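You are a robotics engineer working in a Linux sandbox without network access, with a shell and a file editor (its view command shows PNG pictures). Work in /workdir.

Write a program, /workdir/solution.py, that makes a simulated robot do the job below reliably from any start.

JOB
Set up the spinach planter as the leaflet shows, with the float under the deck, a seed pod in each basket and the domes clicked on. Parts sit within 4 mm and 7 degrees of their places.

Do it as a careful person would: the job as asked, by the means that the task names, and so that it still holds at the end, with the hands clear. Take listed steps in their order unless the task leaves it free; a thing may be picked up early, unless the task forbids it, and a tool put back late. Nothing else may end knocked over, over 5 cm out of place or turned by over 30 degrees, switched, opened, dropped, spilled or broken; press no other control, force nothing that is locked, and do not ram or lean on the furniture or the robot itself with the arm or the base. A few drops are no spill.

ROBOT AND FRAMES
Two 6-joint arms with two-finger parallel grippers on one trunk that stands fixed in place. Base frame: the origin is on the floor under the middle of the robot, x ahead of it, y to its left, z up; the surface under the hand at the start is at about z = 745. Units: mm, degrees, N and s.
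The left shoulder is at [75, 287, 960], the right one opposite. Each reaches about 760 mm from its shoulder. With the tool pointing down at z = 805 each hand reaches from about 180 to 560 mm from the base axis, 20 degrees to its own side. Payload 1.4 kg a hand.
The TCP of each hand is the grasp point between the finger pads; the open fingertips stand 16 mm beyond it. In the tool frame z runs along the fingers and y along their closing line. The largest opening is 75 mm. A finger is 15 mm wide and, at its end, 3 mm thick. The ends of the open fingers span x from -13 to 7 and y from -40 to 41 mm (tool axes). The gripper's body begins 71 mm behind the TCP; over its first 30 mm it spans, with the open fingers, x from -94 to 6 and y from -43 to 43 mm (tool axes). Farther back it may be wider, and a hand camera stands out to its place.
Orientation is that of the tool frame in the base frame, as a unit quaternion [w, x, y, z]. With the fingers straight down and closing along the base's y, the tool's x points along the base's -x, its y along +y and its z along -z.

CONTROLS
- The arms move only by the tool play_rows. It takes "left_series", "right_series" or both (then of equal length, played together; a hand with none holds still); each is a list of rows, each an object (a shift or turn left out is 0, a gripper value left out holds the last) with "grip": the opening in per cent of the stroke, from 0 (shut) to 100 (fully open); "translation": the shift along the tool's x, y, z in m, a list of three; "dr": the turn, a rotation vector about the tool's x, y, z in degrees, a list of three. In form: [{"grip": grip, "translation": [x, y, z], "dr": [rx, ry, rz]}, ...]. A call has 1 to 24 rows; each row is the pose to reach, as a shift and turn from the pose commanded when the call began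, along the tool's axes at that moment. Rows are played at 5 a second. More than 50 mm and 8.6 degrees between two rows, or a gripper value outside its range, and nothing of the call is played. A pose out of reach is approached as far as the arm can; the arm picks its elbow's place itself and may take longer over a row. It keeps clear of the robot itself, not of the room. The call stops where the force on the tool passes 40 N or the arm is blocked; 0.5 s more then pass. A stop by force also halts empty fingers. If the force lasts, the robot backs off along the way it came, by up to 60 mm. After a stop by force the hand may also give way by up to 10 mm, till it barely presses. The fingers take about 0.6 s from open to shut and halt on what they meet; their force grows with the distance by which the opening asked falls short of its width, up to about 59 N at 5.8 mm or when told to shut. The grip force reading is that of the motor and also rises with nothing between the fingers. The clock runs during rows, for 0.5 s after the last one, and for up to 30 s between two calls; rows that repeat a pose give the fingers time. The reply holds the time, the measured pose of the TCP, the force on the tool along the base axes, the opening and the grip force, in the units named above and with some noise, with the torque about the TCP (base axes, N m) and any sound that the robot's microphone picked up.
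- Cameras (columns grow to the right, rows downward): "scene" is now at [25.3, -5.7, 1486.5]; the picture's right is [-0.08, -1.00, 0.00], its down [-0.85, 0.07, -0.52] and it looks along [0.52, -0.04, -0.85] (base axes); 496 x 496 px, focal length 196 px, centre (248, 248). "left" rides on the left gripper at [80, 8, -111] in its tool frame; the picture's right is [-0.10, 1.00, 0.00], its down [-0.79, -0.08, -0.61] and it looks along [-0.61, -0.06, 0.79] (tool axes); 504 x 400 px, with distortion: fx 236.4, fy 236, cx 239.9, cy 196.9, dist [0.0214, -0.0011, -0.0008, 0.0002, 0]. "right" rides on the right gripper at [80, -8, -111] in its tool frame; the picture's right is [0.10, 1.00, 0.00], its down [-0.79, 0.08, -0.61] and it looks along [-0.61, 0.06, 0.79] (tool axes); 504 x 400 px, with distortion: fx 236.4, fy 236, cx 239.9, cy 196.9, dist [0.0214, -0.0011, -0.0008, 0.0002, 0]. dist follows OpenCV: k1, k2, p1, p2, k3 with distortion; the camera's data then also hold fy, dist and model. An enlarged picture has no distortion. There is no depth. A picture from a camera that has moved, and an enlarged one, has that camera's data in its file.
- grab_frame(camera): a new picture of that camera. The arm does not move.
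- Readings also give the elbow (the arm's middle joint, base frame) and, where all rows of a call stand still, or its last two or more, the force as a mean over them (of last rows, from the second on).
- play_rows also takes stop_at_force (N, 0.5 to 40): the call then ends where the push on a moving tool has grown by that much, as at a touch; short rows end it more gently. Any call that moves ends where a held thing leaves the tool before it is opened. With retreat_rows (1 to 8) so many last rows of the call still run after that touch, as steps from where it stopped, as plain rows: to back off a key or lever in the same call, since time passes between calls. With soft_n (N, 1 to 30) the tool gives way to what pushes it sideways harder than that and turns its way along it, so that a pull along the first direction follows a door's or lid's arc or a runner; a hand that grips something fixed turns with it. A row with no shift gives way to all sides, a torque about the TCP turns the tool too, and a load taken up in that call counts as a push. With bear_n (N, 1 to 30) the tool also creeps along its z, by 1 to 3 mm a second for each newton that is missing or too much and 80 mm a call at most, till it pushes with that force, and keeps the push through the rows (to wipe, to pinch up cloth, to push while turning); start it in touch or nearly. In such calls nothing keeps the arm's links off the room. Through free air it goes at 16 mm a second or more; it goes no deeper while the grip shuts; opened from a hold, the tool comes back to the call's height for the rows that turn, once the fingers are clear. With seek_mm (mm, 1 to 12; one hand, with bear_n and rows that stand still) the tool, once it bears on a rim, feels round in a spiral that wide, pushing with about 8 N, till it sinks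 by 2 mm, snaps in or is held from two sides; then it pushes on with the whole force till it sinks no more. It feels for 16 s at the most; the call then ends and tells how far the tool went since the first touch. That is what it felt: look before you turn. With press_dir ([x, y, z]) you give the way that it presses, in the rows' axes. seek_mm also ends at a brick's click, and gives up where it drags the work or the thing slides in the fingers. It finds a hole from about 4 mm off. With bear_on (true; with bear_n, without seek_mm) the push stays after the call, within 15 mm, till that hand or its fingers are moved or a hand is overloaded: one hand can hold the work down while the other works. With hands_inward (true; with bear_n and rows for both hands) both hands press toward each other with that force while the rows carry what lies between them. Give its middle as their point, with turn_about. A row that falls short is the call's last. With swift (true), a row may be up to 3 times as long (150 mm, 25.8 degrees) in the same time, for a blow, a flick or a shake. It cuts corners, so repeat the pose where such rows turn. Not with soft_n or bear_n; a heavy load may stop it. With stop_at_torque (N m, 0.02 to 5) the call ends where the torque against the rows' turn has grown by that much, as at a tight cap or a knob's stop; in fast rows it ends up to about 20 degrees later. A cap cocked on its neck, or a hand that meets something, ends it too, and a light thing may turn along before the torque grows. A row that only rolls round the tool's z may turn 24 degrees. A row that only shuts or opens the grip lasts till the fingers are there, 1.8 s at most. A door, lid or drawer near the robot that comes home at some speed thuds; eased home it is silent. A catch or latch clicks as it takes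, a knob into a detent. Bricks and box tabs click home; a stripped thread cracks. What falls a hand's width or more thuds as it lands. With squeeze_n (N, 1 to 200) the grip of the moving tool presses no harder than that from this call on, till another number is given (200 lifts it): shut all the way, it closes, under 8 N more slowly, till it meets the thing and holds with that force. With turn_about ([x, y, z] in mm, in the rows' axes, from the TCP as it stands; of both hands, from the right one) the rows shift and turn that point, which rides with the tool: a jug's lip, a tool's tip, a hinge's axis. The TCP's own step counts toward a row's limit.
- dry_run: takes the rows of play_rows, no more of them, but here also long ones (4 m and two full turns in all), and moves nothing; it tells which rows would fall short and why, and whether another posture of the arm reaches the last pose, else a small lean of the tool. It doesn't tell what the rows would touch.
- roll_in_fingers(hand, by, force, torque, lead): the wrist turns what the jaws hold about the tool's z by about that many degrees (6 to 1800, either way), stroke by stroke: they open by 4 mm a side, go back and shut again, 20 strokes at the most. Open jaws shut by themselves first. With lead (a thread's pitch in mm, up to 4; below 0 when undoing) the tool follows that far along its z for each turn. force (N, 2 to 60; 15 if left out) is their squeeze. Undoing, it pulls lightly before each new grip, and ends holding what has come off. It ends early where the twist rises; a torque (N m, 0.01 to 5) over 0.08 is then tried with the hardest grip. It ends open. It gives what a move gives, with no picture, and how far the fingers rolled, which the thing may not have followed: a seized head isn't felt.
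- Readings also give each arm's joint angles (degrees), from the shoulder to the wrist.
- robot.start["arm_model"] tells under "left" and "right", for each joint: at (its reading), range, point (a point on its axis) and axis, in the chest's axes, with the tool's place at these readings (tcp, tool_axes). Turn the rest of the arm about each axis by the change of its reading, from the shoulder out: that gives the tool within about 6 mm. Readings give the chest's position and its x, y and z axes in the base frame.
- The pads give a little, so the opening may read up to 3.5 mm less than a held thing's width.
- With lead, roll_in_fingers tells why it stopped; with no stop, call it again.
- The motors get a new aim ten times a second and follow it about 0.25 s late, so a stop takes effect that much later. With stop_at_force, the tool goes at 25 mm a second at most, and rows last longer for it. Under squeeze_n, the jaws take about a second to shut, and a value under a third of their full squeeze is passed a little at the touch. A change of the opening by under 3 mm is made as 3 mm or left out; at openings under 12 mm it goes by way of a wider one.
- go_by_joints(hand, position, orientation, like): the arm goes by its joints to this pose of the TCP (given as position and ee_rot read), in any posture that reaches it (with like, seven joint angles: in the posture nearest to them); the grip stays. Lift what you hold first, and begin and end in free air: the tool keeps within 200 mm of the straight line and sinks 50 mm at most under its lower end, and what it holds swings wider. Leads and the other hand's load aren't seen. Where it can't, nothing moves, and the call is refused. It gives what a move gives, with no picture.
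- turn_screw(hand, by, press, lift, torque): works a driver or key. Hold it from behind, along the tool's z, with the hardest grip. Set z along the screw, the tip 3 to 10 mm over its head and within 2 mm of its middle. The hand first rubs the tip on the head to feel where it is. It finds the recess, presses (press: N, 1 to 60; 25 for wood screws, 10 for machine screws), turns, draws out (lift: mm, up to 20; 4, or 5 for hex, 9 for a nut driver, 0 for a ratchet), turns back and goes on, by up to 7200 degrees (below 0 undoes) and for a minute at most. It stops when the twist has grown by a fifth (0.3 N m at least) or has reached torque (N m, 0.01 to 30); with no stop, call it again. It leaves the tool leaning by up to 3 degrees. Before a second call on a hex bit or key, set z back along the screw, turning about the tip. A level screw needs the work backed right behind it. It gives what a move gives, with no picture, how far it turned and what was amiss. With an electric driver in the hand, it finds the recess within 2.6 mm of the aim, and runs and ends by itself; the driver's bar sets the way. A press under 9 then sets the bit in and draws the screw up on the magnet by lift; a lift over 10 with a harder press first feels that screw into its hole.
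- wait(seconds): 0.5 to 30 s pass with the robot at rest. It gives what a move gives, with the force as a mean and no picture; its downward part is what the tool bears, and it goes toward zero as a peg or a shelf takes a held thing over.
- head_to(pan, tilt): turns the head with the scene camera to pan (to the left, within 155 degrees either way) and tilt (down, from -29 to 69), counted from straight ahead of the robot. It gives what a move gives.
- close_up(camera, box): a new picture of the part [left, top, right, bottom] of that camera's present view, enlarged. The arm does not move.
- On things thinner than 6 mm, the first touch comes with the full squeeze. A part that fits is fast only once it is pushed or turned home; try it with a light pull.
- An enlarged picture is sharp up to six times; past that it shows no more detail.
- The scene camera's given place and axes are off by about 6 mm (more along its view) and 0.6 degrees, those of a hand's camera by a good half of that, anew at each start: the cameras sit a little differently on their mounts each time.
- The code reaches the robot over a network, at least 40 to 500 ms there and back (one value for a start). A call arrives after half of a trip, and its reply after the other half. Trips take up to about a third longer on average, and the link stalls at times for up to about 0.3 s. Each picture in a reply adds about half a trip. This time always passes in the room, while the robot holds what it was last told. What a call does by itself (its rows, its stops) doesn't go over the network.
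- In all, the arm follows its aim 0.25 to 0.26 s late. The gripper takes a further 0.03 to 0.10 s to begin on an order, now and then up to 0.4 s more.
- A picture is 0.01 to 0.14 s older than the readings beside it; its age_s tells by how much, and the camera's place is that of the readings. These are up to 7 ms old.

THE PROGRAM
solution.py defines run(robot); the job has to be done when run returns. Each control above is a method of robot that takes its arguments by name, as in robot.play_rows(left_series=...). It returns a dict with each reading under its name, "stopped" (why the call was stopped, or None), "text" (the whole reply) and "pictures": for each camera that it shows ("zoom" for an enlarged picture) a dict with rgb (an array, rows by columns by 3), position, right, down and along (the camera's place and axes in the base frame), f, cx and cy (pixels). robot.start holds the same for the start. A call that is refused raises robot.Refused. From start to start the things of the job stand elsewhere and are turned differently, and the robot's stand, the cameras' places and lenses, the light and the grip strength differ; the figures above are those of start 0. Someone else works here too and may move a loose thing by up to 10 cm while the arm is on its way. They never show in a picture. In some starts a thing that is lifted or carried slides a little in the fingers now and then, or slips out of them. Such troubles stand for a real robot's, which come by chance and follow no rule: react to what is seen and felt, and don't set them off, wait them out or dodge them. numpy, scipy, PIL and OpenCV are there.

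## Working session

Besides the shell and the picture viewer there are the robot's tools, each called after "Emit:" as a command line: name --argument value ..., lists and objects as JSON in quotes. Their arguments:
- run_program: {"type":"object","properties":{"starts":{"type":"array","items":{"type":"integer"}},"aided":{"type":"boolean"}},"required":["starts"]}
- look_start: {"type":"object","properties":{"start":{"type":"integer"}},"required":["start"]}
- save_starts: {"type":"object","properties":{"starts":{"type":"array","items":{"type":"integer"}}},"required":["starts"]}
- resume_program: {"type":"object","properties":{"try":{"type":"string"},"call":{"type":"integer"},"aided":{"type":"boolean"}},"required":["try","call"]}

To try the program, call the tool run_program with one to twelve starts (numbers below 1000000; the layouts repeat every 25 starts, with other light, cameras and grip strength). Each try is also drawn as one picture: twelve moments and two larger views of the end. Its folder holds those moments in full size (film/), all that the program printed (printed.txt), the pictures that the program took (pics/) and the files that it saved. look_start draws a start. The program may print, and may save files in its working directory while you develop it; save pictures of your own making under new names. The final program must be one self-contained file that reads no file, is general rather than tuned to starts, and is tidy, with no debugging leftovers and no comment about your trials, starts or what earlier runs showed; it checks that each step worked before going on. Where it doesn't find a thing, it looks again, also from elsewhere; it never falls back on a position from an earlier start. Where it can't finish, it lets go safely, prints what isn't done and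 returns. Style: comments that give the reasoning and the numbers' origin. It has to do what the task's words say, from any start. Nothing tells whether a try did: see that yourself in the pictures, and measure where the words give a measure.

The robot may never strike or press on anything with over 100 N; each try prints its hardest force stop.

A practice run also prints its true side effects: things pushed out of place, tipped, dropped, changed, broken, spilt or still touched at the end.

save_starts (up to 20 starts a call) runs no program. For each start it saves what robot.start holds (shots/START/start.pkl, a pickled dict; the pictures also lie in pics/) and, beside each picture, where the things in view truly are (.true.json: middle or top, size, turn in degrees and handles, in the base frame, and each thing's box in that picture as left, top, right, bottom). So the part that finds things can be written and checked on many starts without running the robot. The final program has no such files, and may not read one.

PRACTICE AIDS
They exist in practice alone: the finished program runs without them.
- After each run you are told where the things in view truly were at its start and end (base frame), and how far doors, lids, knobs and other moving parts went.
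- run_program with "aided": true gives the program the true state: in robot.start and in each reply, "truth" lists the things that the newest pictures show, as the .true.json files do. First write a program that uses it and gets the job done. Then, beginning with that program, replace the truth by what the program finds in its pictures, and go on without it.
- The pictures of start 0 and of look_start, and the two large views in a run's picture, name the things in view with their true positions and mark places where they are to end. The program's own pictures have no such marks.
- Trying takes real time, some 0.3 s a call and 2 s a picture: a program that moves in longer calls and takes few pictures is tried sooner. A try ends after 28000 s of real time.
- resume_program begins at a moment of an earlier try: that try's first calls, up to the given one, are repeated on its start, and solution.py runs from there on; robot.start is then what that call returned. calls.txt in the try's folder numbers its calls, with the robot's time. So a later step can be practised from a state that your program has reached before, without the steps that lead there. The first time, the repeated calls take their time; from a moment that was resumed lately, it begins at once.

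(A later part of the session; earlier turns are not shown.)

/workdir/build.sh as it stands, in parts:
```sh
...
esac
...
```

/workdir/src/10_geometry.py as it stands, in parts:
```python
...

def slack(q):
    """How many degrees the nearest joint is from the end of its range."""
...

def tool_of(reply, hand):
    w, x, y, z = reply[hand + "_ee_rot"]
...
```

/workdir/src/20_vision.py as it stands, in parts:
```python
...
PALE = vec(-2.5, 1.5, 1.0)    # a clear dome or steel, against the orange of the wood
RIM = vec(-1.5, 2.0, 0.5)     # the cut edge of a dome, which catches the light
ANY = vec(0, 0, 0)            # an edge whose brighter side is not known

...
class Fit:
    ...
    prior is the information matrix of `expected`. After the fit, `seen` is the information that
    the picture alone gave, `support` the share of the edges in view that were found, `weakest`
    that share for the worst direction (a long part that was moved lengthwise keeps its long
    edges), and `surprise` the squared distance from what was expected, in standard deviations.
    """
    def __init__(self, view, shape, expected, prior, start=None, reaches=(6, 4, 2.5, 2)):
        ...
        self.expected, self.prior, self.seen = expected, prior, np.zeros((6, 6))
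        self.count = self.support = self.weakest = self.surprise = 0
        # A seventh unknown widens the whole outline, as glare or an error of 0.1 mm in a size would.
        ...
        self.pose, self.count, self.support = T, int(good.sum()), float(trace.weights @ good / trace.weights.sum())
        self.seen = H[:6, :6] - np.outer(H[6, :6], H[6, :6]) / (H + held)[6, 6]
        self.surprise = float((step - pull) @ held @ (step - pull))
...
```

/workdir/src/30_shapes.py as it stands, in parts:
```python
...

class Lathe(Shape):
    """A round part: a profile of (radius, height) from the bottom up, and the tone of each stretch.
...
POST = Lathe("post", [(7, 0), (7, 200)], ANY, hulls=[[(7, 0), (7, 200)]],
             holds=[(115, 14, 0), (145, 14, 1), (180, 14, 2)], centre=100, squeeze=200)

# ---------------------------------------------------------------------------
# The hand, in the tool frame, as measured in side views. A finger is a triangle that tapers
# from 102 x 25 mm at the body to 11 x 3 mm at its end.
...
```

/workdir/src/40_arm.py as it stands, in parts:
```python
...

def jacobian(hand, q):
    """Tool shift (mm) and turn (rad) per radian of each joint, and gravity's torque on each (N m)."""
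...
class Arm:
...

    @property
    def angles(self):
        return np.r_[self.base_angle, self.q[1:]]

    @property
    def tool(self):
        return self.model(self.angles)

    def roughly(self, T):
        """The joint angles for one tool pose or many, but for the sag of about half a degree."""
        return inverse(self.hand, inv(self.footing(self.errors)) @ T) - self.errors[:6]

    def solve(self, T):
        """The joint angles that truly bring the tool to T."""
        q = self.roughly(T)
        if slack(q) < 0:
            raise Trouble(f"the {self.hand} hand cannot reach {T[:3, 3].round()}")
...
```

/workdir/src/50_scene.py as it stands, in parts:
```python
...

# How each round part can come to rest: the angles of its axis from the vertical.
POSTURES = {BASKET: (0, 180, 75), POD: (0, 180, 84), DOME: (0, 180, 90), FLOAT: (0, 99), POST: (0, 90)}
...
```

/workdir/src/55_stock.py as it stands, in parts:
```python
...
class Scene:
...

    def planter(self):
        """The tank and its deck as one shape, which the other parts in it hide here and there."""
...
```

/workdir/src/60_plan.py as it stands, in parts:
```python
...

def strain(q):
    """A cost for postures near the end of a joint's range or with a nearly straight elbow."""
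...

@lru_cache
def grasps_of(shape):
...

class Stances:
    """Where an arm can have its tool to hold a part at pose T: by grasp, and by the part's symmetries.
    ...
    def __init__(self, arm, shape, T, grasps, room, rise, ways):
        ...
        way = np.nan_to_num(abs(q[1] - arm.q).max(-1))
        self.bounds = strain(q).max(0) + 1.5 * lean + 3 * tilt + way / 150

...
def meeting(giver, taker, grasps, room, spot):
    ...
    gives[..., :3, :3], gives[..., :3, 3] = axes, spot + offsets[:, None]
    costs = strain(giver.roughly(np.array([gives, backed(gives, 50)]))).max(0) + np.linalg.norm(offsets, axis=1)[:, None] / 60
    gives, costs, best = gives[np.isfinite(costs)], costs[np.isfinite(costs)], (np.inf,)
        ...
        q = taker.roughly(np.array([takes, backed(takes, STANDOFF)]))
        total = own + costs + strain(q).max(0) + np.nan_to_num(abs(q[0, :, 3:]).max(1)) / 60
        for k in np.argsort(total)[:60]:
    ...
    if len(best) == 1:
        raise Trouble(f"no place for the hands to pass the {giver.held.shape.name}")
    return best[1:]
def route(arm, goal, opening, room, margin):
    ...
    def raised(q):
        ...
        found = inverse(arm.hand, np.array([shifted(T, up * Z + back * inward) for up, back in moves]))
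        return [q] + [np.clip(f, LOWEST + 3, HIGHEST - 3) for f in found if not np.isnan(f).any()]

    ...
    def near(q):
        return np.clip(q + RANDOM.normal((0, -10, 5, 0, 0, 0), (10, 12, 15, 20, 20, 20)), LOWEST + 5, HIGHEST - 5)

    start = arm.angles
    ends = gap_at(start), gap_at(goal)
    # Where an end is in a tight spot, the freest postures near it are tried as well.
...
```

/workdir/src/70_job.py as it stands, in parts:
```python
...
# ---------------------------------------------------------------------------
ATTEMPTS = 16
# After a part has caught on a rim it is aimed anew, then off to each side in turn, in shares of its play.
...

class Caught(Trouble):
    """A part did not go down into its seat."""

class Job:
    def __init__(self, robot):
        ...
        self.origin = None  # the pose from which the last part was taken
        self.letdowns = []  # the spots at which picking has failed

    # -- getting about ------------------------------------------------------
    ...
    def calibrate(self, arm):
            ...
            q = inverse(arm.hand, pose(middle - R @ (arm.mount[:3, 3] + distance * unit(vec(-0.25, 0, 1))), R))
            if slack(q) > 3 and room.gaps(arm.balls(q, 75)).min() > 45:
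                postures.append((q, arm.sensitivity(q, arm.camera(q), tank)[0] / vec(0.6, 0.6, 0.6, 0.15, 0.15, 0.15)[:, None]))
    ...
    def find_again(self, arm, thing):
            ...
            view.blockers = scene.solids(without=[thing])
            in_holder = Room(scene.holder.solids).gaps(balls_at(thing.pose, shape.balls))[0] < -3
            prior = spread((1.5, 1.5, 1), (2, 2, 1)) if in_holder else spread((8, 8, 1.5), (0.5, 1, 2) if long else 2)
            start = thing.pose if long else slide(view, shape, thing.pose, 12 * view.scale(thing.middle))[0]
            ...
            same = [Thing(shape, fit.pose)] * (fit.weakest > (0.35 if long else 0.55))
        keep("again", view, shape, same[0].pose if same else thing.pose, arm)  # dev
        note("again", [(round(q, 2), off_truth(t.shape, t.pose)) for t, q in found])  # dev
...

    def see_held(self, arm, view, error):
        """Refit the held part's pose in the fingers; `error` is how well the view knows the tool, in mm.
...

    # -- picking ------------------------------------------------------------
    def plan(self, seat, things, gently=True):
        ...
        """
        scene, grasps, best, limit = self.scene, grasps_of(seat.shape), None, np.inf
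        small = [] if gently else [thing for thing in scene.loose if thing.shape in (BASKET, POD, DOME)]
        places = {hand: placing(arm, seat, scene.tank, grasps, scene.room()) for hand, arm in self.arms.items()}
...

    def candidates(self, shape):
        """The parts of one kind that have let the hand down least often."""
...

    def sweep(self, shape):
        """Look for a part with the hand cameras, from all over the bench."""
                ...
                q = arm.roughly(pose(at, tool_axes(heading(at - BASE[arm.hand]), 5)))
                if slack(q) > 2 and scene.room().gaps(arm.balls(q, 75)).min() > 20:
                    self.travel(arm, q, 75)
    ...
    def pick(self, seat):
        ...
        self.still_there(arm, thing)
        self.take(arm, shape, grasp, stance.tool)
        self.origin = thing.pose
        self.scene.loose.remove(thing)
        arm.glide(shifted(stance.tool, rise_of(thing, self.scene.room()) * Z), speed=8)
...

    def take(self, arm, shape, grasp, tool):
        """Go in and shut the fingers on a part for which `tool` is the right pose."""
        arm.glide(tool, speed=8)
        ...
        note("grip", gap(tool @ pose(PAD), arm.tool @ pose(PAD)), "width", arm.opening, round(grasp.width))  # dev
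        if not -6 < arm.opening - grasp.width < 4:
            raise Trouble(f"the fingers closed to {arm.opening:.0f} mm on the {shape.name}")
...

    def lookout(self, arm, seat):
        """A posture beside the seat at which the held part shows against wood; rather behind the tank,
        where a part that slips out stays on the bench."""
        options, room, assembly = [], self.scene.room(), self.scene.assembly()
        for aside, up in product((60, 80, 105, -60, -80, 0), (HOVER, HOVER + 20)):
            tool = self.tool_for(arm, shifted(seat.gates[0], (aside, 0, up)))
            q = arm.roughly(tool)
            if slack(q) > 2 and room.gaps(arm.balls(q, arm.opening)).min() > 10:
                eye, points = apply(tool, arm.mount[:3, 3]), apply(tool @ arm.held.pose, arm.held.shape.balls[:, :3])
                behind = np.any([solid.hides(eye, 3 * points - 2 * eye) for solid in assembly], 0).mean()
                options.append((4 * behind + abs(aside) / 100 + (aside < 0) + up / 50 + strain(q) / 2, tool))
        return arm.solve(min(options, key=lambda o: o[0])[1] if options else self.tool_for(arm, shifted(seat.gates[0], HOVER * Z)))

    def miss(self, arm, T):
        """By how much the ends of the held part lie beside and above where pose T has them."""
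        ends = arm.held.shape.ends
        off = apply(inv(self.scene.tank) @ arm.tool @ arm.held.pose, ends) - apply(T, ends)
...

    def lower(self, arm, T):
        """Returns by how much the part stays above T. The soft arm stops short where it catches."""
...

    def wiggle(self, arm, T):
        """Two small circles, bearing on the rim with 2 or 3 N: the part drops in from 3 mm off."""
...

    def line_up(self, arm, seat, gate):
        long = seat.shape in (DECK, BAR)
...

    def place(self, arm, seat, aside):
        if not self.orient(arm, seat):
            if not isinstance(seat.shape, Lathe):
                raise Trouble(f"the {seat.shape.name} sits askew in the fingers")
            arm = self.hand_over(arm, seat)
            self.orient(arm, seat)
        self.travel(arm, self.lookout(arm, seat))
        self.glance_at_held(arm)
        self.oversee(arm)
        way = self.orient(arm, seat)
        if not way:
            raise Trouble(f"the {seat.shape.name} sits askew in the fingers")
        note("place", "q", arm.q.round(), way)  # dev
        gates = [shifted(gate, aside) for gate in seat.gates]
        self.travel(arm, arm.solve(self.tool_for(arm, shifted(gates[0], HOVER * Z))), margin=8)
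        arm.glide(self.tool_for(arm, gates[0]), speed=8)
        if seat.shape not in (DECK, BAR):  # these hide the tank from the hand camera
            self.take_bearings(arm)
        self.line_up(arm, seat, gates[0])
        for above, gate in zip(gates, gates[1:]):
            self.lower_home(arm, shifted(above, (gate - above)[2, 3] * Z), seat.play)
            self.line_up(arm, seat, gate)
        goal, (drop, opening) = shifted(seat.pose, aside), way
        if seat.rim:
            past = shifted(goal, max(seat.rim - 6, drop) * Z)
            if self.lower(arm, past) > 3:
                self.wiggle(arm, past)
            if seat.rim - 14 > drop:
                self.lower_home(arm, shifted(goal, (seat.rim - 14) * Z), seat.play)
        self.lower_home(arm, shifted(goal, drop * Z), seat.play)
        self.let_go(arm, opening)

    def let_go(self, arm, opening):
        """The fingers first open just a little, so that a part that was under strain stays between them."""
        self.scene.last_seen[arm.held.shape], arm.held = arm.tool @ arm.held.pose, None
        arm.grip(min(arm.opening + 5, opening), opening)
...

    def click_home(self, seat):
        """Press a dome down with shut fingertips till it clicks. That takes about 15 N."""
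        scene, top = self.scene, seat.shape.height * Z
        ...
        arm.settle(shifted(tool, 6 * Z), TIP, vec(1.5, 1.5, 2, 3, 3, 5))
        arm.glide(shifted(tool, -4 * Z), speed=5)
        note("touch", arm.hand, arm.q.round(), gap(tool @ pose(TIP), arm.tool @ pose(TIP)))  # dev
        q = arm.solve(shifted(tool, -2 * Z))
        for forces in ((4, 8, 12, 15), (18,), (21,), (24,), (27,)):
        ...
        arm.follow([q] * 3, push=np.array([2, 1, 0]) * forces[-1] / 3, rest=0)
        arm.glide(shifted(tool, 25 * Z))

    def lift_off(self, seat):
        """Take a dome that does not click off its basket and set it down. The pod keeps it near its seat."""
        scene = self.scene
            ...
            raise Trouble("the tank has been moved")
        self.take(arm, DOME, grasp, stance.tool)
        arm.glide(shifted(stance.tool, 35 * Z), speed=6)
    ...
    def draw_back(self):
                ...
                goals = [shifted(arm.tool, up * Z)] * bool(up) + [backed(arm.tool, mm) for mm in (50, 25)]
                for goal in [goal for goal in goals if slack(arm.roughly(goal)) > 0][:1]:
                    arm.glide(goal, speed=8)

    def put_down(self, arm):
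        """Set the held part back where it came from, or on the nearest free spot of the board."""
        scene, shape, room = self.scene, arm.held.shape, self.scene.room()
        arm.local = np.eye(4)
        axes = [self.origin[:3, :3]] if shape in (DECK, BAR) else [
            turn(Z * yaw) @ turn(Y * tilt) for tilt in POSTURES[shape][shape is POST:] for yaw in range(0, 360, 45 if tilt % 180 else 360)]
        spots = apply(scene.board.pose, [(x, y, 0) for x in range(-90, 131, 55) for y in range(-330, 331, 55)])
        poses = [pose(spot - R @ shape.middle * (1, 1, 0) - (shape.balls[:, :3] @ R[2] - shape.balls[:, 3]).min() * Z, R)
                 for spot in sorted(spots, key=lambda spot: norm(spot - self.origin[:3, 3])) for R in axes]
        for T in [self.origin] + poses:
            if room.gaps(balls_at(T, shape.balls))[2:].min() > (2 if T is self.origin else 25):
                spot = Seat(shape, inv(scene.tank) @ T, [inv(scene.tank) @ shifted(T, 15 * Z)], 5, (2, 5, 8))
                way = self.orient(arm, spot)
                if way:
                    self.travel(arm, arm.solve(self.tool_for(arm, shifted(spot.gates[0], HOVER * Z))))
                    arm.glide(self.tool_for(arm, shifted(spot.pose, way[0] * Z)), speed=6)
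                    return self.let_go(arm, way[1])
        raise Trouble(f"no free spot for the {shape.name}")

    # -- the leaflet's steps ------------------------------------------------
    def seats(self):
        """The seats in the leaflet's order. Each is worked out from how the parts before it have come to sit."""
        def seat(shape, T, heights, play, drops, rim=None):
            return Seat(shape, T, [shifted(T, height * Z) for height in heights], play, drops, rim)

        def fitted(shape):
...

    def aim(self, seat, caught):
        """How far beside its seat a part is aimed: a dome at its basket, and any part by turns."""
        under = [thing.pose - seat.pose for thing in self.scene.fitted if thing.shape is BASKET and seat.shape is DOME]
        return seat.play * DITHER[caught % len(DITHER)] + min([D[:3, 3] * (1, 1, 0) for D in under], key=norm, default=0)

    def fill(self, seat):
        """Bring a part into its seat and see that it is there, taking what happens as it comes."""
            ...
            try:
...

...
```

```bash
cd /workdir && cat > /tmp/e1.py <<'EOF'
exec(open('/workdir/dev/edit.py').read())
# --- G: limits
between('1', 'def slack(q):', 'def tool_of', '')
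sub('4', '''    def solve(self, T):''', '''    @property
    def limits(self):
        """The joints' ranges hold for the motors' angles and for the true ones."""
        return LOWEST - np.minimum(self.errors[:6], 0), HIGHEST - np.maximum(self.errors[:6], 0)

    def slack(self, q):
        """How many degrees the nearest joint is from the end of its range."""
        low, high = self.limits
        return np.nan_to_num(np.minimum(q - low, high - q).min(-1), nan=-99.0)

    def strain(self, q):
        """A cost for postures near the end of a joint's range or with a nearly straight elbow."""
        free = self.slack(q)
        return np.where(free < 2, np.inf, np.maximum(10 - free, 0) / 5 + np.maximum(40 - np.nan_to_num(q[..., 2]), 0) / 20)

    def solve(self, T):''')
sub('4', 'if slack(q) < 0:', 'if self.slack(q) < 0:')
between('6', 'def strain(q):', '@lru_cache', '')
sub('6', 'self.bounds = strain(q)', 'self.bounds = arm.strain(q)')
sub('6', 'costs = strain(giver', 'costs = giver.strain(giver')
sub('6', 'costs + strain(q)', 'costs + taker.strain(q)')
sub('6', 'np.clip(f, LOWEST + 3, HIGHEST - 3)', 'np.clip(f, low + 3, high - 3)')
sub('6', 'LOWEST + 5, HIGHEST - 5)', 'low + 5, high - 5)')
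sub('6', '    start = arm.angles\n', '    start, (low, high) = arm.angles, arm.limits\n')
sub('7', 'if slack(q) > 3 and room', 'if arm.slack(q) > 8 and room')
sub('7', 'if slack(q) > 2 and scene.room()', 'if arm.slack(q) > 2 and scene.room()')
sub('7', 'if slack(arm.roughly(goal)) > 0', 'if arm.slack(arm.roughly(goal)) > 0')

# --- A: rim
sub('2', '''RIM = vec(-1.5, 2.0, 0.5)     # the cut edge of a dome, which catches the light
''', '''RIM = vec(-1.5, 2.0, 0.5)     # the cut edge of a dome, which catches the light, against wood
CUT = vec(-1.0, 2.5, 2.5)     # the same against anything
''')
sub('3', '''class Lathe(Shape):''', '''class Rim(Shape):
    """The cut edge of a dome. It shows as a bright ring unless it stands flat on the wood, and tells
    the dome's tilt much better than the clear wall does. Fingers pinch it by 5.5 per cent."""
    grain = 0.5

    def __init__(self, pinched=np.zeros(3)):
        self.inner, self.outer = circle((0, 0, 0), 20.4, CUT, -1, n=36), circle((0, 0, 0), 22.4, CUT, n=36)
        for rows in (self.inner, self.outer):
            rows[:, :2] -= 0.055 * np.outer(rows[:, :3] @ pinched, pinched[:2])

    def outline(self, eye):
        return np.vstack([self.inner, self.outer[facing(self.outer, eye) | (eye[2] < 0)]])


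class Lathe(Shape):''')
sub('3', '''holds=[(115, 14, 0), (145, 14, 1), (180, 14, 2)], centre=100, squeeze=200)
''', '''holds=[(115, 14, 0), (145, 14, 1), (180, 14, 2)], centre=100, squeeze=200)
# With the fingers leaning by about 34 degrees, a post's top stands right before the hand camera.
POST.grasps = [g._replace(cost=g.cost + 2 * max(0, 1 - norm(g.pose[:3, 2] - tool_axes(0, 34)[:, 2]) / np.radians(14))) for g in POST.grasps]
''')

# --- B: samples
sub('2', 'self.count = self.support = self.weakest = self.surprise = 0', 'self.samples = self.count = self.support = self.weakest = self.surprise = 0')
sub('2', '''        self.seen = H[:6, :6]''', '''        self.samples, self.seen = len(good), H[:6, :6]''')
sub('2', '''the picture alone gave, `support` the share of the edges in view that were found, `weakest`
    that share for the worst direction (a long part that was moved lengthwise keeps its long
    edges), and `surprise` the squared distance from what was expected, in standard deviations.''',
'''the picture alone gave, `count` how many of the `samples` of edges in view were found, `support`
    their share, `weakest` that share for the worst direction (a long part that was moved lengthwise
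    keeps its long edges), and `surprise` the squared distance from what was expected, in deviations.''')
sub('4', '''def jacobian(hand, q):''', '''class BadGrip(Trouble):
    """A part cannot be seated as it sits in the fingers."""


class Caught(Trouble):
    """A part did not go down into its seat."""


def jacobian(hand, q):''')
between('7', 'class Caught(Trouble):', 'class Job:', '')
sub('6', 'raise Trouble(f"no place for the hands', 'raise BadGrip(f"no place for the hands')
sub('7', 'ATTEMPTS = 16', 'ATTEMPTS = 24')
sub('7', '''        self.letdowns = []  # the spots at which picking has failed
''', '''        self.letdowns = []  # the spots at which picking or setting down has failed
        self.tried = []     # the grasps that were used for the present seat
''')

sub('7', '''        keep("again", view, shape, same[0].pose''', '''        if same and shape is DOME:
            same[0] = Thing(DOME, by_its_rim(view, same[0].pose))
        keep("again", view, shape, same[0].pose''')
sub('7', 'spread((1.5, 1.5, 1), (2, 2, 1)) if in_holder', 'spread((1.5, 1.5, 1), (0.6, 0.6, 1)) if in_holder')
sub('5', '''# How each round part can come to rest''', '''def by_its_rim(view, T):
    """A dome's pose refitted to its rim, if that shows; it may be tipped any way over something."""
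    middle = pose(apply(T, DOME.middle))
    up = swing(T[:3, 2], Z * np.sign(T[2, 2])) if abs(T[2, 2]) > 0.7 else np.eye(3)
    turns = [np.eye(3)] + [turn(turn(Z * yaw) @ Y * tilt) @ up for tilt in (10, 20, 30) for yaw in range(0, 360, 45)]
    starts = [middle @ pose(R=R) @ inv(middle) @ T for R in turns]
    fit = max((Fit(view, Rim(), start, spread(5, 8), reaches=(12, 8, 5, 3, 2, 2)) for start in starts),
              key=lambda f: f.count - f.surprise / 2)
    note("rim", round(fit.support, 2), fit.count, round(fit.surprise, 1), gap(T, fit.pose), off_truth(DOME, fit.pose))  # dev
    if fit.support < 0.72 or fit.count < 25:
        return T
    # The ring's size says less about its distance than the ground does.
    ray, ground = unit(fit.pose[:3, 3] - view.eye), apply(T, DOME.skin)[:, 2].min()
    return shifted(fit.pose, ray * np.clip((ground - apply(fit.pose, DOME.skin)[:, 2].min()) / ray[2], -4, 4) / 2)


# How each round part can come to rest''')

between('7', '    def see_held(self', '    # -- picking ---', '''    def see_held(self, arm, view, close):
        """Refit the held part's pose in the fingers, from `close` by or from the head.

        Mostly the part is where it was gripped, and the picture adds little. It is taken to have
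        slid or swung between the pads only if its edges fit clearly better so.
        """
        shape, tool, error = arm.held.shape, arm.tool, 0.3 if close else 0.7  # mm to which the view knows the tool
        model = Rim(arm.held.pose[1, :3]) if shape is DOME else shape
        expected, axes, pad = tool @ arm.held.pose, np.kron(np.eye(2), tool[:3, :3]), tool @ pose(PAD)
        still = axes @ arm.held_doubt @ axes.T + np.linalg.inv(spread(error, error / 5))
        depth = depth_doubt(view, expected[:3, 3], 0.03 if shape is DOME else 0.008)
        fit = best = Fit(view, model, expected, np.linalg.inv(still + depth), reaches=(5, 3, 2, 2))
        keep("held", view, shape, fit.pose, arm) if fit.samples < (12 if shape is POST else 20) else 0  # dev
        if fit.samples < (12 if shape is POST else 20):
            note("held unseen", fit.samples, off_truth(shape, expected))  # dev
            return
        starts, reach = [expected], 1
        if fit.weakest < 0.5:
            coarse, reach = view.coarse(pad[:3, 3], 1.0), 2
            swung = [pad @ pose(R=turn(Y * degrees)) @ inv(pad) @ expected for degrees in range(-40, 41, 4)]
            tried = sorted((slide(coarse, model, T, 14 * coarse.scale(pad[:3, 3])) for T in swung), key=lambda s: -s[1])
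            starts += [T for T, _ in tried[:3]]
        slid = still + reach ** 2 * np.linalg.inv(spread_about(pad, expected, (5, 1, 5), (3, 8, 3)))
        other = max((Fit(view, model, expected, np.linalg.inv(slid + depth), T, (14, 10, 6, 4, 2.5, 2)[2 * (T is not expected):])
                     for T in starts), key=lambda f: (f.support + f.weakest) * min(f.samples / fit.samples + 0.3, 1) - f.surprise / 100)
        note("held", round(fit.support, 2), round(fit.weakest, 2), fit.count, round(fit.surprise, 1), gap(expected, fit.pose), "slid", round(other.support, 2), round(other.weakest, 2), gap(expected, other.pose), off_truth(shape, fit.pose))  # dev
        better = other.support + other.weakest > fit.support + fit.weakest + 0.3 or fit.surprise > other.surprise + 12
        if better and other.support > 0.75 and other.count > fit.samples / 2 and (close or fit.support < 0.6 or fit.weakest < 0.25):
            best = other
            note("TAKEN as slid", off_truth(shape, best.pose))  # dev
        keep("held", view, shape, best.pose, arm)  # dev
        if best.support > 0.5:
            T, doubt = best.with_doubt(still if best is fit else slid, UNMODELLED + depth)
            arm.held, arm.held_doubt = Thing(shape, inv(tool) @ T), axes.T @ doubt @ axes
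        elif shape not in (DECK, BAR, POST) and fit.samples >= 30 and max(fit.support, other.support) < 0.35:
            raise BadGrip(f"the {shape.name} is not seen where the fingers should have it")

    def backdrop(self, shape):
        """The solids against which a held part's edges are not trusted."""
        return [] if shape in (DECK, BAR, DOME) else self.scene.solids()

    def glance_at_held(self, arm):
        """By the hand's own camera, which cannot make out what is right before it, as a post's top is."""
        points = arm.held.points
        view = arm.look(apply(arm.tool, np.vstack([points[points[:, 2] > -60], PAD])))
        view.fingers += self.backdrop(arm.held.shape)
        self.see_held(arm, view, True)

    def take_bearings(self, arm):
        """The calibration leaves up to 3 mm. The hand camera's sight of the planter removes that, for this posture."""
        view, tank = arm.look(), self.scene.tank
        view.blockers, doubt = arm.burden(), 4 * arm.doubt(view.angles, tank)
        fit = Fit(view, self.scene.planter(), tank, np.linalg.inv(doubt), reaches=(8, 6, 4, 2.5, 2))
        keep("bearings", view, TANK, fit.pose, arm)  # dev
        before = arm.tool @ pose(PAD)  # dev
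        if fit.support > 0.65 and fit.count > 40:
            arm.local = tank @ inv(fit.with_doubt(doubt, depth_doubt(view, apply(arm.tool, PAD), 0.004))[0]) @ arm.local
        note("bearings", round(fit.support, 2), round(fit.weakest, 2), fit.count, gap(before, arm.tool @ pose(PAD)), arm.held and off_truth(arm.held.shape, arm.tool @ arm.held.pose))  # dev
        if fit.support < 0.3 and fit.samples > 60:
            raise Trouble("the tank is not under the hand")

    def oversee(self, arm):
        """By the scene camera: how far the tank has been moved, and where a long part is beside it."""
        scene = self.scene
        view = scene.tank_view(np.vstack([solid.points for solid in arm.burden()] + [arm.tool[:3, 3]]))
        view.blockers = arm.solids() + arm.burden()
        moved = scene.find_tank(view) if len(Trace(view, scene.planter(), scene.tank).points) > 50 else 0.0
        if arm.held and arm.held.shape in (DECK, BAR):
            view.blockers, view.fingers = scene.assembly(TANK.walls), arm.solids()
            self.see_held(arm, view, False)
        elif arm.held:  # dev
            view.blockers, view.fingers = scene.assembly(), arm.solids()  # dev
            keep("over", view, arm.held.shape, arm.tool @ arm.held.pose, arm)  # dev
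        return moved

''')

# --- I: tried grasps
sub('7', '''        scene, grasps, best, limit = self.scene, grasps_of(seat.shape), None, np.inf
''', '''        scene, best, limit = self.scene, None, np.inf
        grasps = [g._replace(cost=g.cost + 2 * sum(alike(g.pose, T) for T in self.tried)) for g in grasps_of(seat.shape)]
''')
sub('6', '''class Stances:''', '''def alike(A, B):
    """Whether two grasps are much the same."""
    return norm(apply(A, PAD) - apply(B, PAD)) < 6 and angle(A[:3, 2], B[:3, 2]) < 15


class Stances:''')
between('7', '    def candidates(self, shape):', '    def sweep(self', '''    def letdowns_at(self, point):
        return sum(norm(spot - point) < 15 for spot in self.letdowns)

    def candidates(self, shape):
        """The parts of one kind that have let the hand down least often."""
        if all(self.letdowns_at(thing.middle) >= 3 for thing in self.scene.loose if thing.shape is shape):
            self.sweep(shape)
        counts = {thing: self.letdowns_at(thing.middle) for thing in self.scene.loose if thing.shape is shape}
        if not counts:
            raise Trouble(f"no {shape.name} is in sight")
        return [thing for thing, count in counts.items() if count == min(counts.values())]

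''')
sub('7', '''        self.take(arm, shape, grasp, stance.tool)
        self.origin = thing.pose
''', '''        self.tried.append(grasp.pose)
        # Gripped rightly, a round part reads 0.5 to 3 mm less than its width; more means that it is askew.
        self.take(arm, shape, grasp, stance.tool, len(self.tried) / 2 - 0.2 if isinstance(shape, Lathe) else 4)
        self.origin = thing.pose
''')
sub('7', '''    def take(self, arm, shape, grasp, tool):
        """Go in and shut the fingers on a part for which `tool` is the right pose."""''', '''    def take(self, arm, shape, grasp, tool, excess=4):
        """Go in and shut the fingers on a part for which `tool` is the right pose."""''')
sub('7', 'if not -6 < arm.opening - grasp.width < 4:', 'if not -6 < arm.opening - grasp.width < excess:')
sub('7', 'self.take(arm, DOME, grasp, stance.tool)', 'self.take(arm, DOME, grasp, stance.tool, 8)')

# --- C: lookout, D: thresholds, insert
between('7', '    def lookout(self', '    def miss(self', '''    def lookout(self, arm, seat):
        """A posture beside the seat at which the held part shows against wood; rather behind the tank,
        where a part that slips out stays on the bench."""
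        view, room, solids, options = copy(arm.whole), self.scene.room(), self.scene.solids(), []
        view.pose, view.fingers = arm.mount, hand_solids(arm.opening)
        points = apply(arm.held.pose, Trace(view, arm.held.shape, arm.held.pose).points)
        for aside, along, up in product((0, 60, 80, 105, 130, -60, -80), (0, -50, 50), (HOVER, HOVER + 20)):
            tool = self.tool_for(arm, shifted(seat.gates[0], (aside, along, up)))
            q = arm.roughly(tool)
            if len(points) and arm.slack(q) > 2 and room.gaps(arm.balls(q, arm.opening)).min() > 10:
                eye = apply(tool, view.eye)
                lost = np.any([solid.hides(eye, 3 * apply(tool, points) - 2 * eye) for solid in solids], 0).mean()
                options.append((5 * lost + (abs(aside) + abs(along)) / 100 + (aside < 0) + up / 50 + arm.strain(q) / 2, tool))
        return arm.solve(min(options, key=lambda o: o[0])[1] if options else self.tool_for(arm, shifted(seat.gates[0], HOVER * Z)))

''')
between('7', '    def lower(self', '    def wiggle(self', '''    def catches(self, arm, seat, T, allowed):
        """Lower the part to T; the soft arm stops short where it catches. Up to 3.9 mm above the seat
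        doesn't count: a dome that has entered stops 2.3 mm high, and one on its basket's rim 5 mm."""
        arm.glide(self.tool_for(arm, T), speed=6)
        if arm.held.shape in (DECK, BAR):  # a long part swings in the fingers instead
            self.oversee(arm)
        note("lower", np.round(self.miss(arm, T), 1), arm.reply[arm.hand + "_force"], off_truth(arm.held.shape, arm.tool @ arm.held.pose))  # dev
        return self.miss(arm, T)[1] > allowed and self.miss(arm, seat.pose)[1] > 3.9

    def lower(self, arm, seat, T):
        if self.catches(arm, seat, T, 4.5) or self.miss(arm, T)[0] > seat.play + 4:
            aside, short = self.miss(arm, T)
            raise Caught(f"the {seat.shape.name} ended {short:.0f} mm above and {aside:.0f} mm beside its place")

''')
between('7', '    def wiggle(self', '    def line_up(self', '''    def wiggle(self, arm, tool):
        """Two small circles, bearing on a rim with 2 or 3 N: a part drops in from 3 mm off."""
        steps = np.arange(19)
        radii = 4 * np.minimum(1, np.minimum(steps + 1, steps[::-1]) / 3)
        arm.follow([arm.solve(shifted(tool, turn(Z * 40 * k) @ X * r)) for k, r in zip(steps, radii)])
        note("wiggled", gap(tool, arm.tool), arm.held and off_truth(arm.held.shape, arm.tool @ arm.held.pose))  # dev

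''')
between('7', '    def place(self', '    def let_go(self', '''    def place(self, arm, seat, aside):
        if not self.orient(arm, seat) and isinstance(seat.shape, Lathe):
            arm = self.hand_over(arm, seat)
        if self.orient(arm, seat):
            self.travel(arm, self.lookout(arm, seat))
            self.glance_at_held(arm)
            self.oversee(arm)
        way = self.orient(arm, seat)
        if not way:
            raise BadGrip(f"the {seat.shape.name} sits askew in the fingers")
        note("place", "q", arm.q.round(), way)  # dev
        self.insert(arm, seat._replace(pose=shifted(seat.pose, aside), gates=[shifted(T, aside) for T in seat.gates]), *way)

    def insert(self, arm, seat, drop, opening):
        """Bring the held part down through its gates, and let go `drop` mm above its seat."""
        gates = seat.gates
        self.travel(arm, arm.solve(self.tool_for(arm, shifted(gates[0], HOVER * Z))), margin=8)
        arm.glide(self.tool_for(arm, gates[0]), speed=8)
        if seat.play < 5:
            if seat.shape not in (DECK, BAR) and abs(seat.pose[0, 3]) < 50:  # these hide the tank from the hand camera
                self.take_bearings(arm)
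            self.line_up(arm, seat, gates[0])
        for above, gate in zip(gates, gates[1:]):
            self.lower(arm, seat, shifted(above, (gate - above)[2, 3] * Z))
            self.line_up(arm, seat, gate)
        if seat.rim:
            past = shifted(seat.pose, max(seat.rim - 6, drop) * Z)
            if self.catches(arm, seat, past, 3):
                self.wiggle(arm, self.tool_for(arm, past))
            if seat.rim - 14 > drop:
                self.lower(arm, seat, shifted(seat.pose, (seat.rim - 14) * Z))
        self.lower(arm, seat, shifted(seat.pose, drop * Z))
        self.let_go(arm, opening)

''')

# --- E
sub('7', '''    def click_home(self, seat):
        """Press a dome down with shut fingertips till it clicks. That takes about 15 N."""''', '''    def click_home(self, seat, allowed):
        """Press a dome down with shut fingertips till it clicks, which takes about 15 N.

        Returns False, without pressing, if its top stands more than `allowed` mm high: it is askew then.
        """
        def askew():
            arm.glide(shifted(tool, -4 * Z), speed=5)
            note("touch", arm.hand, arm.q.round(), gap(tool @ pose(TIP), arm.tool @ pose(TIP)), in_tank(DOME, scene.tank @ seat.pose))  # dev
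            return (apply(arm.tool, TIP) - apply(tool, TIP))[2] > allowed
''')
between('7', '''        arm.glide(shifted(tool, -4 * Z), speed=5)
        note("touch", arm.hand, arm.q.round(), gap(tool @ pose(TIP), arm.tool @ pose(TIP)))''', '''        q = arm.solve(shifted(tool, -2 * Z))''', '''        if askew():
            self.wiggle(arm, shifted(tool, -2 * Z))
            if askew():
                arm.glide(shifted(tool, 25 * Z))
                return False
''')
sub('7', '''rest=0)
        arm.glide(shifted(tool, 25 * Z))
''', '''rest=0)
        arm.glide(shifted(tool, 25 * Z))
        return True
''')
sub('7', 'Take a dome that does not click off its basket', 'Take a dome that sits askew off its basket')

between('7', '    def put_down(self', '    # -- the leaflet', '''    def put_down(self, arm):
        """Set the held part back where it came from, or on the nearest free spot of the board."""
        scene, shape = self.scene, arm.held.shape
        arm.local = np.eye(4)
        axes = [self.origin[:3, :3]] if shape in (DECK, BAR) else [
            turn(Z * yaw) @ turn(Y * tilt) for tilt in POSTURES[shape][::-1 if shape is POST else 1]
            for yaw in range(0, 360, 45 if tilt % 180 else 360)]
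        spots = apply(scene.board.pose, [(x, y, 0) for x in range(-90, 131, 55) for y in range(-330, 331, 55)])
        poses = [pose(spot - R @ shape.middle * (1, 1, 0) - (shape.balls[:, :3] @ R[2] - shape.balls[:, 3]).min() * Z, R)
                 for spot in sorted(spots, key=lambda spot: norm(spot - self.origin[:3, 3])) for R in axes]
        room = scene.room()
        for T in [self.origin] + poses:
            in_holder = T is self.origin and scene.in_holder(Thing(shape, T))
            free = in_holder or room.gaps(balls_at(T, shape.balls))[2:].min() > (2 if T is self.origin else 25)
            if free and self.letdowns_at(T[:3, 3]) < 2:
                at = inv(scene.tank) @ T
                spot = Seat(shape, at, [shifted(at, 45 * Z)], 1.7, (2, 5), 40) if in_holder else Seat(shape, at, [shifted(at, 15 * Z)], 8, (2, 5, 8))
                way = self.orient(arm, spot)
                if way:
                    self.letdowns.append(T[:3, 3])
                    self.insert(arm, spot, *way)
                    return self.letdowns.pop()
        raise Trouble(f"no free spot for the {shape.name}")

''')
sub('7', '''            in_holder = Room(scene.holder.solids).gaps(balls_at(thing.pose, shape.balls))[0] < -3
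''', '')
sub('7', '(0.6, 0.6, 1)) if in_holder else', '(0.6, 0.6, 1)) if scene.in_holder(thing) else')
sub('s', '''    def planter(self):''', '''    def in_holder(self, thing):
        return thing.shape is POST and Room(self.holder.solids).gaps(balls_at(thing.pose, POST.balls))[0] < -3

    def planter(self):''')

between('7', '    def aim(self', '    def give_up(self', '''    def aim(self, seat, caught):
        """How far beside its seat a part is aimed: a dome at its basket, and any part by turns."""
        under = [thing.pose - seat.pose for thing in self.scene.fitted if thing.shape is BASKET and seat.shape is DOME]
        rounds, step = divmod(caught, len(DITHER))
        return seat.play * DITHER[step] * (1, 2.5)[rounds % 2] + min([D[:3, 3] * (1, 1, 0) for D in under], key=norm, default=0)

    def fill(self, seat):
        """Bring a part into its seat and see that it is there, taking what happens as it comes."""
        caught, failures, presses, lifts, clicks, upset, self.tried = 0, 0, 0, 0, self.clicks(), None, []
        for _ in range(ATTEMPTS):
            try:
                if upset:
                    self.draw_back()
                    if self.carrier() and not isinstance(upset, Caught):
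                        self.check()
                upset = None
                if not self.carrier():
                    thing, failures = self.check(seat), 0
                    if thing and (seat.shape is not DOME or self.clicks() > clicks):
                        return self.scene.accept(thing)
                    if thing and presses == 3:
                        print("A dome sits level and was pressed hard three times, but no click was heard.")
                        return self.scene.accept(thing)
                    if thing and self.click_home(seat, 3.2 + 0.6 * lifts):
                        presses += 1
                    elif thing:
                        lifts, presses = lifts + 1, 0
                        self.lift_off(seat)
                    if thing:
                        continue
                    self.scene.survey()
                    self.pick(seat)
                    clicks, presses = self.clicks(), 0
                if failures < (6 if seat.shape is POST else 4):
                    self.place(self.carrier(), seat, self.aim(seat, caught))
                else:  # a new grip may go better
                    self.put_down(self.carrier())
            except (Trouble, ValueError) as trouble:
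                print(f"{trouble}; trying again")
                dev_trace(trouble)  # dev
                caught, upset = caught + isinstance(trouble, Caught), trouble
                failures += 6 if isinstance(trouble, BadGrip) else 1
        raise Trouble(f"a {seat.shape.name} is still not in its place")

''')
EOF
python3 /tmp/e1.py && ./build.sh dev && grep -n "slack\|strain" src/*.py | cut -c1-140
```

```text
2533 solution.py
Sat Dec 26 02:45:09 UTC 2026
src/40_arm.py:114:    def slack(self, q):
src/40_arm.py:119:    def strain(self, q):
src/40_arm.py:121:        free = self.slack(q)
src/40_arm.py:127:        if self.slack(q) < 0:
src/60_plan.py:47:        self.bounds = arm.strain(q).max(0) + 1.5 * lean + 3 * tilt + way / 150
src/60_plan.py:132:    costs = giver.strain(giver.roughly(np.array([gives, backed(gives, 50)]))).max(0) + np.linalg.norm(offsets, axis=1)[:,
src/60_plan.py:138:        total = own + costs + taker.strain(q).max(0) + np.nan_to_num(abs(q[0, :, 3:]).max(1)) / 60
src/70_job.py:63:            if arm.slack(q) > 8 and room.gaps(arm.balls(q, 75)).min() > 45:
src/70_job.py:252:                if arm.slack(q) > 2 and scene.room().gaps(arm.balls(q, 75)).min() > 20:
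src/70_job.py:357:            if len(points) and arm.slack(q) > 2 and room.gaps(arm.balls(q, arm.opening)).min() > 10:
src/70_job.py:360:                options.append((5 * lost + (abs(aside) + abs(along)) / 100 + (aside < 0) + up / 50 + arm.strain(q) / 2, to
src/70_job.py:439:        """The fingers first open just a little, so that a part that was under strain stays between them."""
src/70_job.py:507:                for goal in [goal for goal in goals if arm.slack(arm.roughly(goal)) > 0][:1]:
```

```bash
cd /workdir && cat > /tmp/t1.py <<'EOF'
exec(open('/tmp/held2.py').read().split("def both")[0])
import time
NOTES=[]
def note(*a): NOTES.append(a)
def keep(*a): pass
def off_truth(*a): return ''
class A: pass
job=Job.__new__(Job); res={}
for i,r in enumerate(rows):
    k=prep(r, r['shape']!='dome'); a=A(); a.tool=k['tool']; a.held=Thing(k['shape'],k['held']); a.held_doubt=k['doubt']; NOTES.clear()
    e0,t=true_centre(k,a.tool@a.held.pose); t0=angle((a.tool@a.held.pose)[:3,2],Z); tag=''
    try: job.see_held(a,k['v'],r['hand'])
    except BadGrip: tag='BAD'
    T=a.tool@a.held.pose; e1,t=true_centre(k,T); t1=angle(T[:3,2],Z); t=np.nan if t is None else t
    if any(n[0].startswith('TAKEN') for n in NOTES): tag+='SLID'
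    if any(n[0].startswith('held unseen') for n in NOTES): tag+='unseen'
    res.setdefault((r['shape'],r['hand']),[]).append((norm(e0),norm(e1),abs(t0-t),abs(t1-t)))
    if tag and tag!='unseen' or (norm(e1)>norm(e0)+1.5): print(i,r['run'],r['n'],r['shape'],r['hand'],tag,'e %.1f->%.1f tilt %.1f->%.1f (%.1f)'%(norm(e0),norm(e1),t0,t1,t),[n[1:5] for n in NOTES if n[0]=='held'])
for key,v in res.items():
    v=np.array(v); v=v[v[:,0]<40]; print(key,len(v),np.nanmedian(v,0).round(1),np.nanpercentile(v,90,axis=0).round(1))
EOF
python3 /tmp/t1.py 2>&1 | tail -40 &
cat > /tmp/t2.py <<'EOF'
exec(open('/tmp/ring7.py').read().split("class Rim")[0])
KS=sum((kept(run,['again'],['dome']) for run in ['022_start%d'%s for s in (1,2,3,4,9,11)]),[])
import time
NOTES=[]
def note(*a): NOTES.append(a)
def off_truth(*a): return ''
for k in KS:
    T=k['T']; e0,t=true_centre(k,T); t0=time.time(); T1=by_its_rim(k['v'],T); e1,_=true_centre(k,T1)
    if T1 is not T or t>3: print(k['run'][4:],k['n'],'true',t,'tilt %.0f->%.0f'%(angle(T[:3,2],Z),angle(T1[:3,2],Z)),e0.round(1),e1.round(1),NOTES[-1][1:4],round(time.time()-t0,1))
print(len(KS))
EOF
python3 /tmp/t2.py > /tmp/t2.out 2>&1; wait; cat /tmp/t2.out
```

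```text
65 022_start2 767 dome True SLID e 91.5->91.8 tilt 0.4->2.1 (0.0) [(0.92, 0.7, 48, 18.2)]
71 022_start2 905 dome True SLID e 8.2->3.5 tilt 0.3->1.7 (1.0) [(0.22, 0.07, 11, 0.6)]
79 022_start3 67 float True SLID e 1.6->2.2 tilt 0.5->0.3 (0.0) [(0.97, 0.4, 35, 1.3)]
107 022_start3 451 dome True SLID e 4.1->1.2 tilt 0.2->3.0 (2.0) [(0.81, 0.57, 42, 19.3)]
125 022_start4 285 pod True SLID e 16.5->3.4 tilt 0.4->29.1 (31.0) [(0.75, 0.31, 22, 0.8)]
129 022_start4 411 dome True SLID e 4.2->2.5 tilt 0.3->1.3 (2.0) [(0.25, 0.1, 13, 1.1)]
131 022_start4 470 dome True SLID e 3.5->2.9 tilt 0.7->23.1 (25.0) [(0.22, 0.09, 11, 0.9)]
132 022_start4 479 dome True SLID e 4.0->1.8 tilt 0.3->21.6 (23.0) [(0.22, 0.11, 11, 6.0)]
134 022_start4 589 dome True SLID e 69.5->70.6 tilt 0.3->2.8 (0.0) [(0.23, 0.11, 12, 2.7)]
146 022_start9 155 deck True SLID e 4.4->3.6 tilt 0.3->1.0 (1.0) [(0.91, 0.57, 148, 16.6)]
154 022_start9 185 deck True SLID e 6.4->4.1 tilt 0.1->1.1 (1.0) [(0.92, 0.77, 149, 18.9)]
161 022_start9 200 deck True SLID e 6.3->3.4 tilt 0.1->1.1 (1.0) [(0.59, 0.16, 95, 15.1)]
191 022_start9 697 dome True SLID e 92.5->95.7 tilt 0.5->0.9 (0.0) [(0.39, 0.17, 20, 7.0)]
200 022_start11 70 float True  e 1.5->3.2 tilt 70.2->68.5 (69.0) [(0.77, 0.22, 59, 11.5)]
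210 022_start11 162 deck True SLID e 8.3->2.9 tilt 0.3->1.9 (2.0) [(0.98, 0.85, 160, 38.2)]
218 022_start11 199 deck True SLID e 6.6->2.9 tilt 0.2->1.7 (2.0) [(0.94, 0.78, 153, 40.5)]
225 022_start11 235 deck True SLID e 7.5->2.5 tilt 0.1->2.0 (2.0) [(0.97, 0.83, 158, 31.3)]
249 022_start11 530 pod True SLID e 17.2->3.7 tilt 0.4->42.1 (43.0) [(0.73, 0.15, 30, 5.2)]
323 021_start9 528 dome True SLID e 415.1->418.0 tilt 0.5->2.1 (0.0) [(0.21, 0.15, 11, 1.3)]
324 021_start9 544 dome True SLID e 407.8->409.4 tilt 0.5->1.9 (0.0) [(0.92, 0.73, 47, 20.7)]
326 021_start9 598 dome True SLID e 2.5->4.0 tilt 0.3->1.7 (1.0) [(0.86, 0.54, 43, 19.8)]
327 021_start9 617 dome True SLID e 2.4->3.1 tilt 0.4->1.9 (1.0) [(0.88, 0.6, 44, 23.5)]
328 021_start9 630 dome True SLID e 3.6->4.2 tilt 0.3->2.4 (1.0) [(0.9, 0.65, 46, 24.1)]
330 021_start9 675 dome True SLID e 4.5->5.3 tilt 4.3->5.0 (5.0) [(0.9, 0.59, 46, 16.6)]
331 021_start9 687 dome True SLID e 8.4->9.4 tilt 4.9->5.3 (5.0) [(0.9, 0.6, 46, 17.1)]
332 021_start9 701 dome True SLID e 9.3->9.9 tilt 5.5->5.6 (6.0) [(0.92, 0.69, 47, 16.9)]
334 021_start9 751 dome True SLID e 1.2->4.0 tilt 0.5->2.5 (1.0) [(0.78, 0.28, 40, 19.6)]
335 021_start9 763 dome True SLID e 2.7->5.4 tilt 0.3->2.6 (1.0) [(0.75, 0.26, 38, 21.9)]
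336 021_start9 775 dome True SLID e 1.9->4.6 tilt 0.5->2.5 (1.0) [(0.76, 0.28, 39, 19.5)]
337 021_start9 808 dome True SLID e 16.6->18.3 tilt 9.1->9.4 (9.0) [(0.78, 0.48, 40, 13.6)]
341 021_start11 112 float True SLID e 1.2->4.5 tilt 0.5->5.5 (1.0) [(0.9, 0.44, 63, 1.1)]
('float', np.True_) 21 [1.8 1.9 0.7 0.6] [2.6 3.6 1.7 1.8]
('deck', np.True_) 27 [2.6 2.5 0.7 0.3] [7.6 3.7 2.2 0.8]
('deck', np.False_) 150 [2.7 2.7 0.5 0.5] [4.8 4.6 1.  1. ]
('basket', np.True_) 28 [1.8 1.8 0.4 0.4] [4.1 4.  0.7 0.7]
('pod', np.True_) 33 [2.2 1.9 0.7 0.3] [6.4 3.7 2.4 0.9]
('dome', np.True_) 47 [2.7 2.6 0.7 0.5] [6.2 5.4 2.2 1.5]
('post', np.True_) 10 [4.6 4.8 2.3 2.2] [6.  6.  2.9 2.9]
('light bar', np.True_) 2 [17.1 16.9  2.7  2.5] [28.4 28.2  4.6  4.3]
('light bar', np.False_) 9 [3.6 4.5 0.6 0.5] [9.1 8.9 1.4 1.3]
start1 346 true 18 tilt 22->18 [0.5 0.5 0.2] [ 0.8 -1.7 -0.4] (0.98, 51, 0.4) 0.2
start1 373 true 19 tilt 22->19 [0.4 0.9 0.1] [ 0.6 -1.2 -0.2] (1.0, 53, 4.1) 0.2
start1 395 true 19 tilt 21->19 [-0.   0.8  0.1] [ 0.3 -1.2 -0.1] (0.96, 51, 0.2) 0.2
start1 418 true 19 tilt 21->18 [0.7 0.6 0.1] [ 1.  -1.5 -0.2] (0.96, 51, 0.3) 0.2
start2 652 true 180 tilt 0->0 [226.   45.6  -0.2] [226.   45.6  -0.2] (0.38, 20, 4.3) 0.2
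start2 741 true 180 tilt 0->0 [225.8  46.   -0.3] [225.8  46.   -0.3] (0.53, 27, 9.0) 0.2
start2 801 true 180 tilt 178->180 [-1.1  0.   1.7] [-0.6 -0.4  0.5] (0.9, 65, 2.1) 0.3
start2 897 true 14 tilt 0->14 [-0.1  1.3 -4.2] [ 0.1  0.2 -0.4] (0.96, 49, 0.8) 0.3
start3 383 true 0 tilt 180->180 [  39.5 -176.   -11.1] [  38.8 -176.9  -10.6] (1.0, 72, 2.9) 0.3
start3 385 true 0 tilt 177->180 [  37.5 -181.    -8.5] [  37.4 -179.7   -9.9] (0.85, 61, 0.6) 0.3
start4 403 true 18 tilt 20->18 [-0.2  2.9  0.6] [0.4 0.9 0.2] (0.85, 44, 0.4) 0.2
start4 446 true 20 tilt 23->20 [ 0.1  1.8 -0.4] [ 0.6 -0.1 -0.5] (0.83, 43, 0.6) 0.2
start4 462 true 25 tilt 0->0 [-3.1  0.3  3.4] [-3.1  0.3  3.4] (0.71, 36, 4.5) 0.2
start4 507 true 22 tilt 19->17 [-0.8  1.2 -0.2] [ 4.1 -0.6 -3.3] (0.73, 38, 3.1) 0.2
start4 509 true 22 tilt 27->17 [ 3.   1.7 -2.5] [ 3.7  1.3 -2.5] (0.79, 41, 0.7) 0.2
start4 580 true 17 tilt 23->18 [ 114.6 -331.5  -10.8] [ 116.2 -333.3  -11.4] (0.9, 47, 0.5) 0.2
start9 689 true 0 tilt 21->19 [ -47.7 -393.5  -93. ] [ -47.2 -395.2  -93.5] (0.84, 43, 0.2) 0.3
38
```

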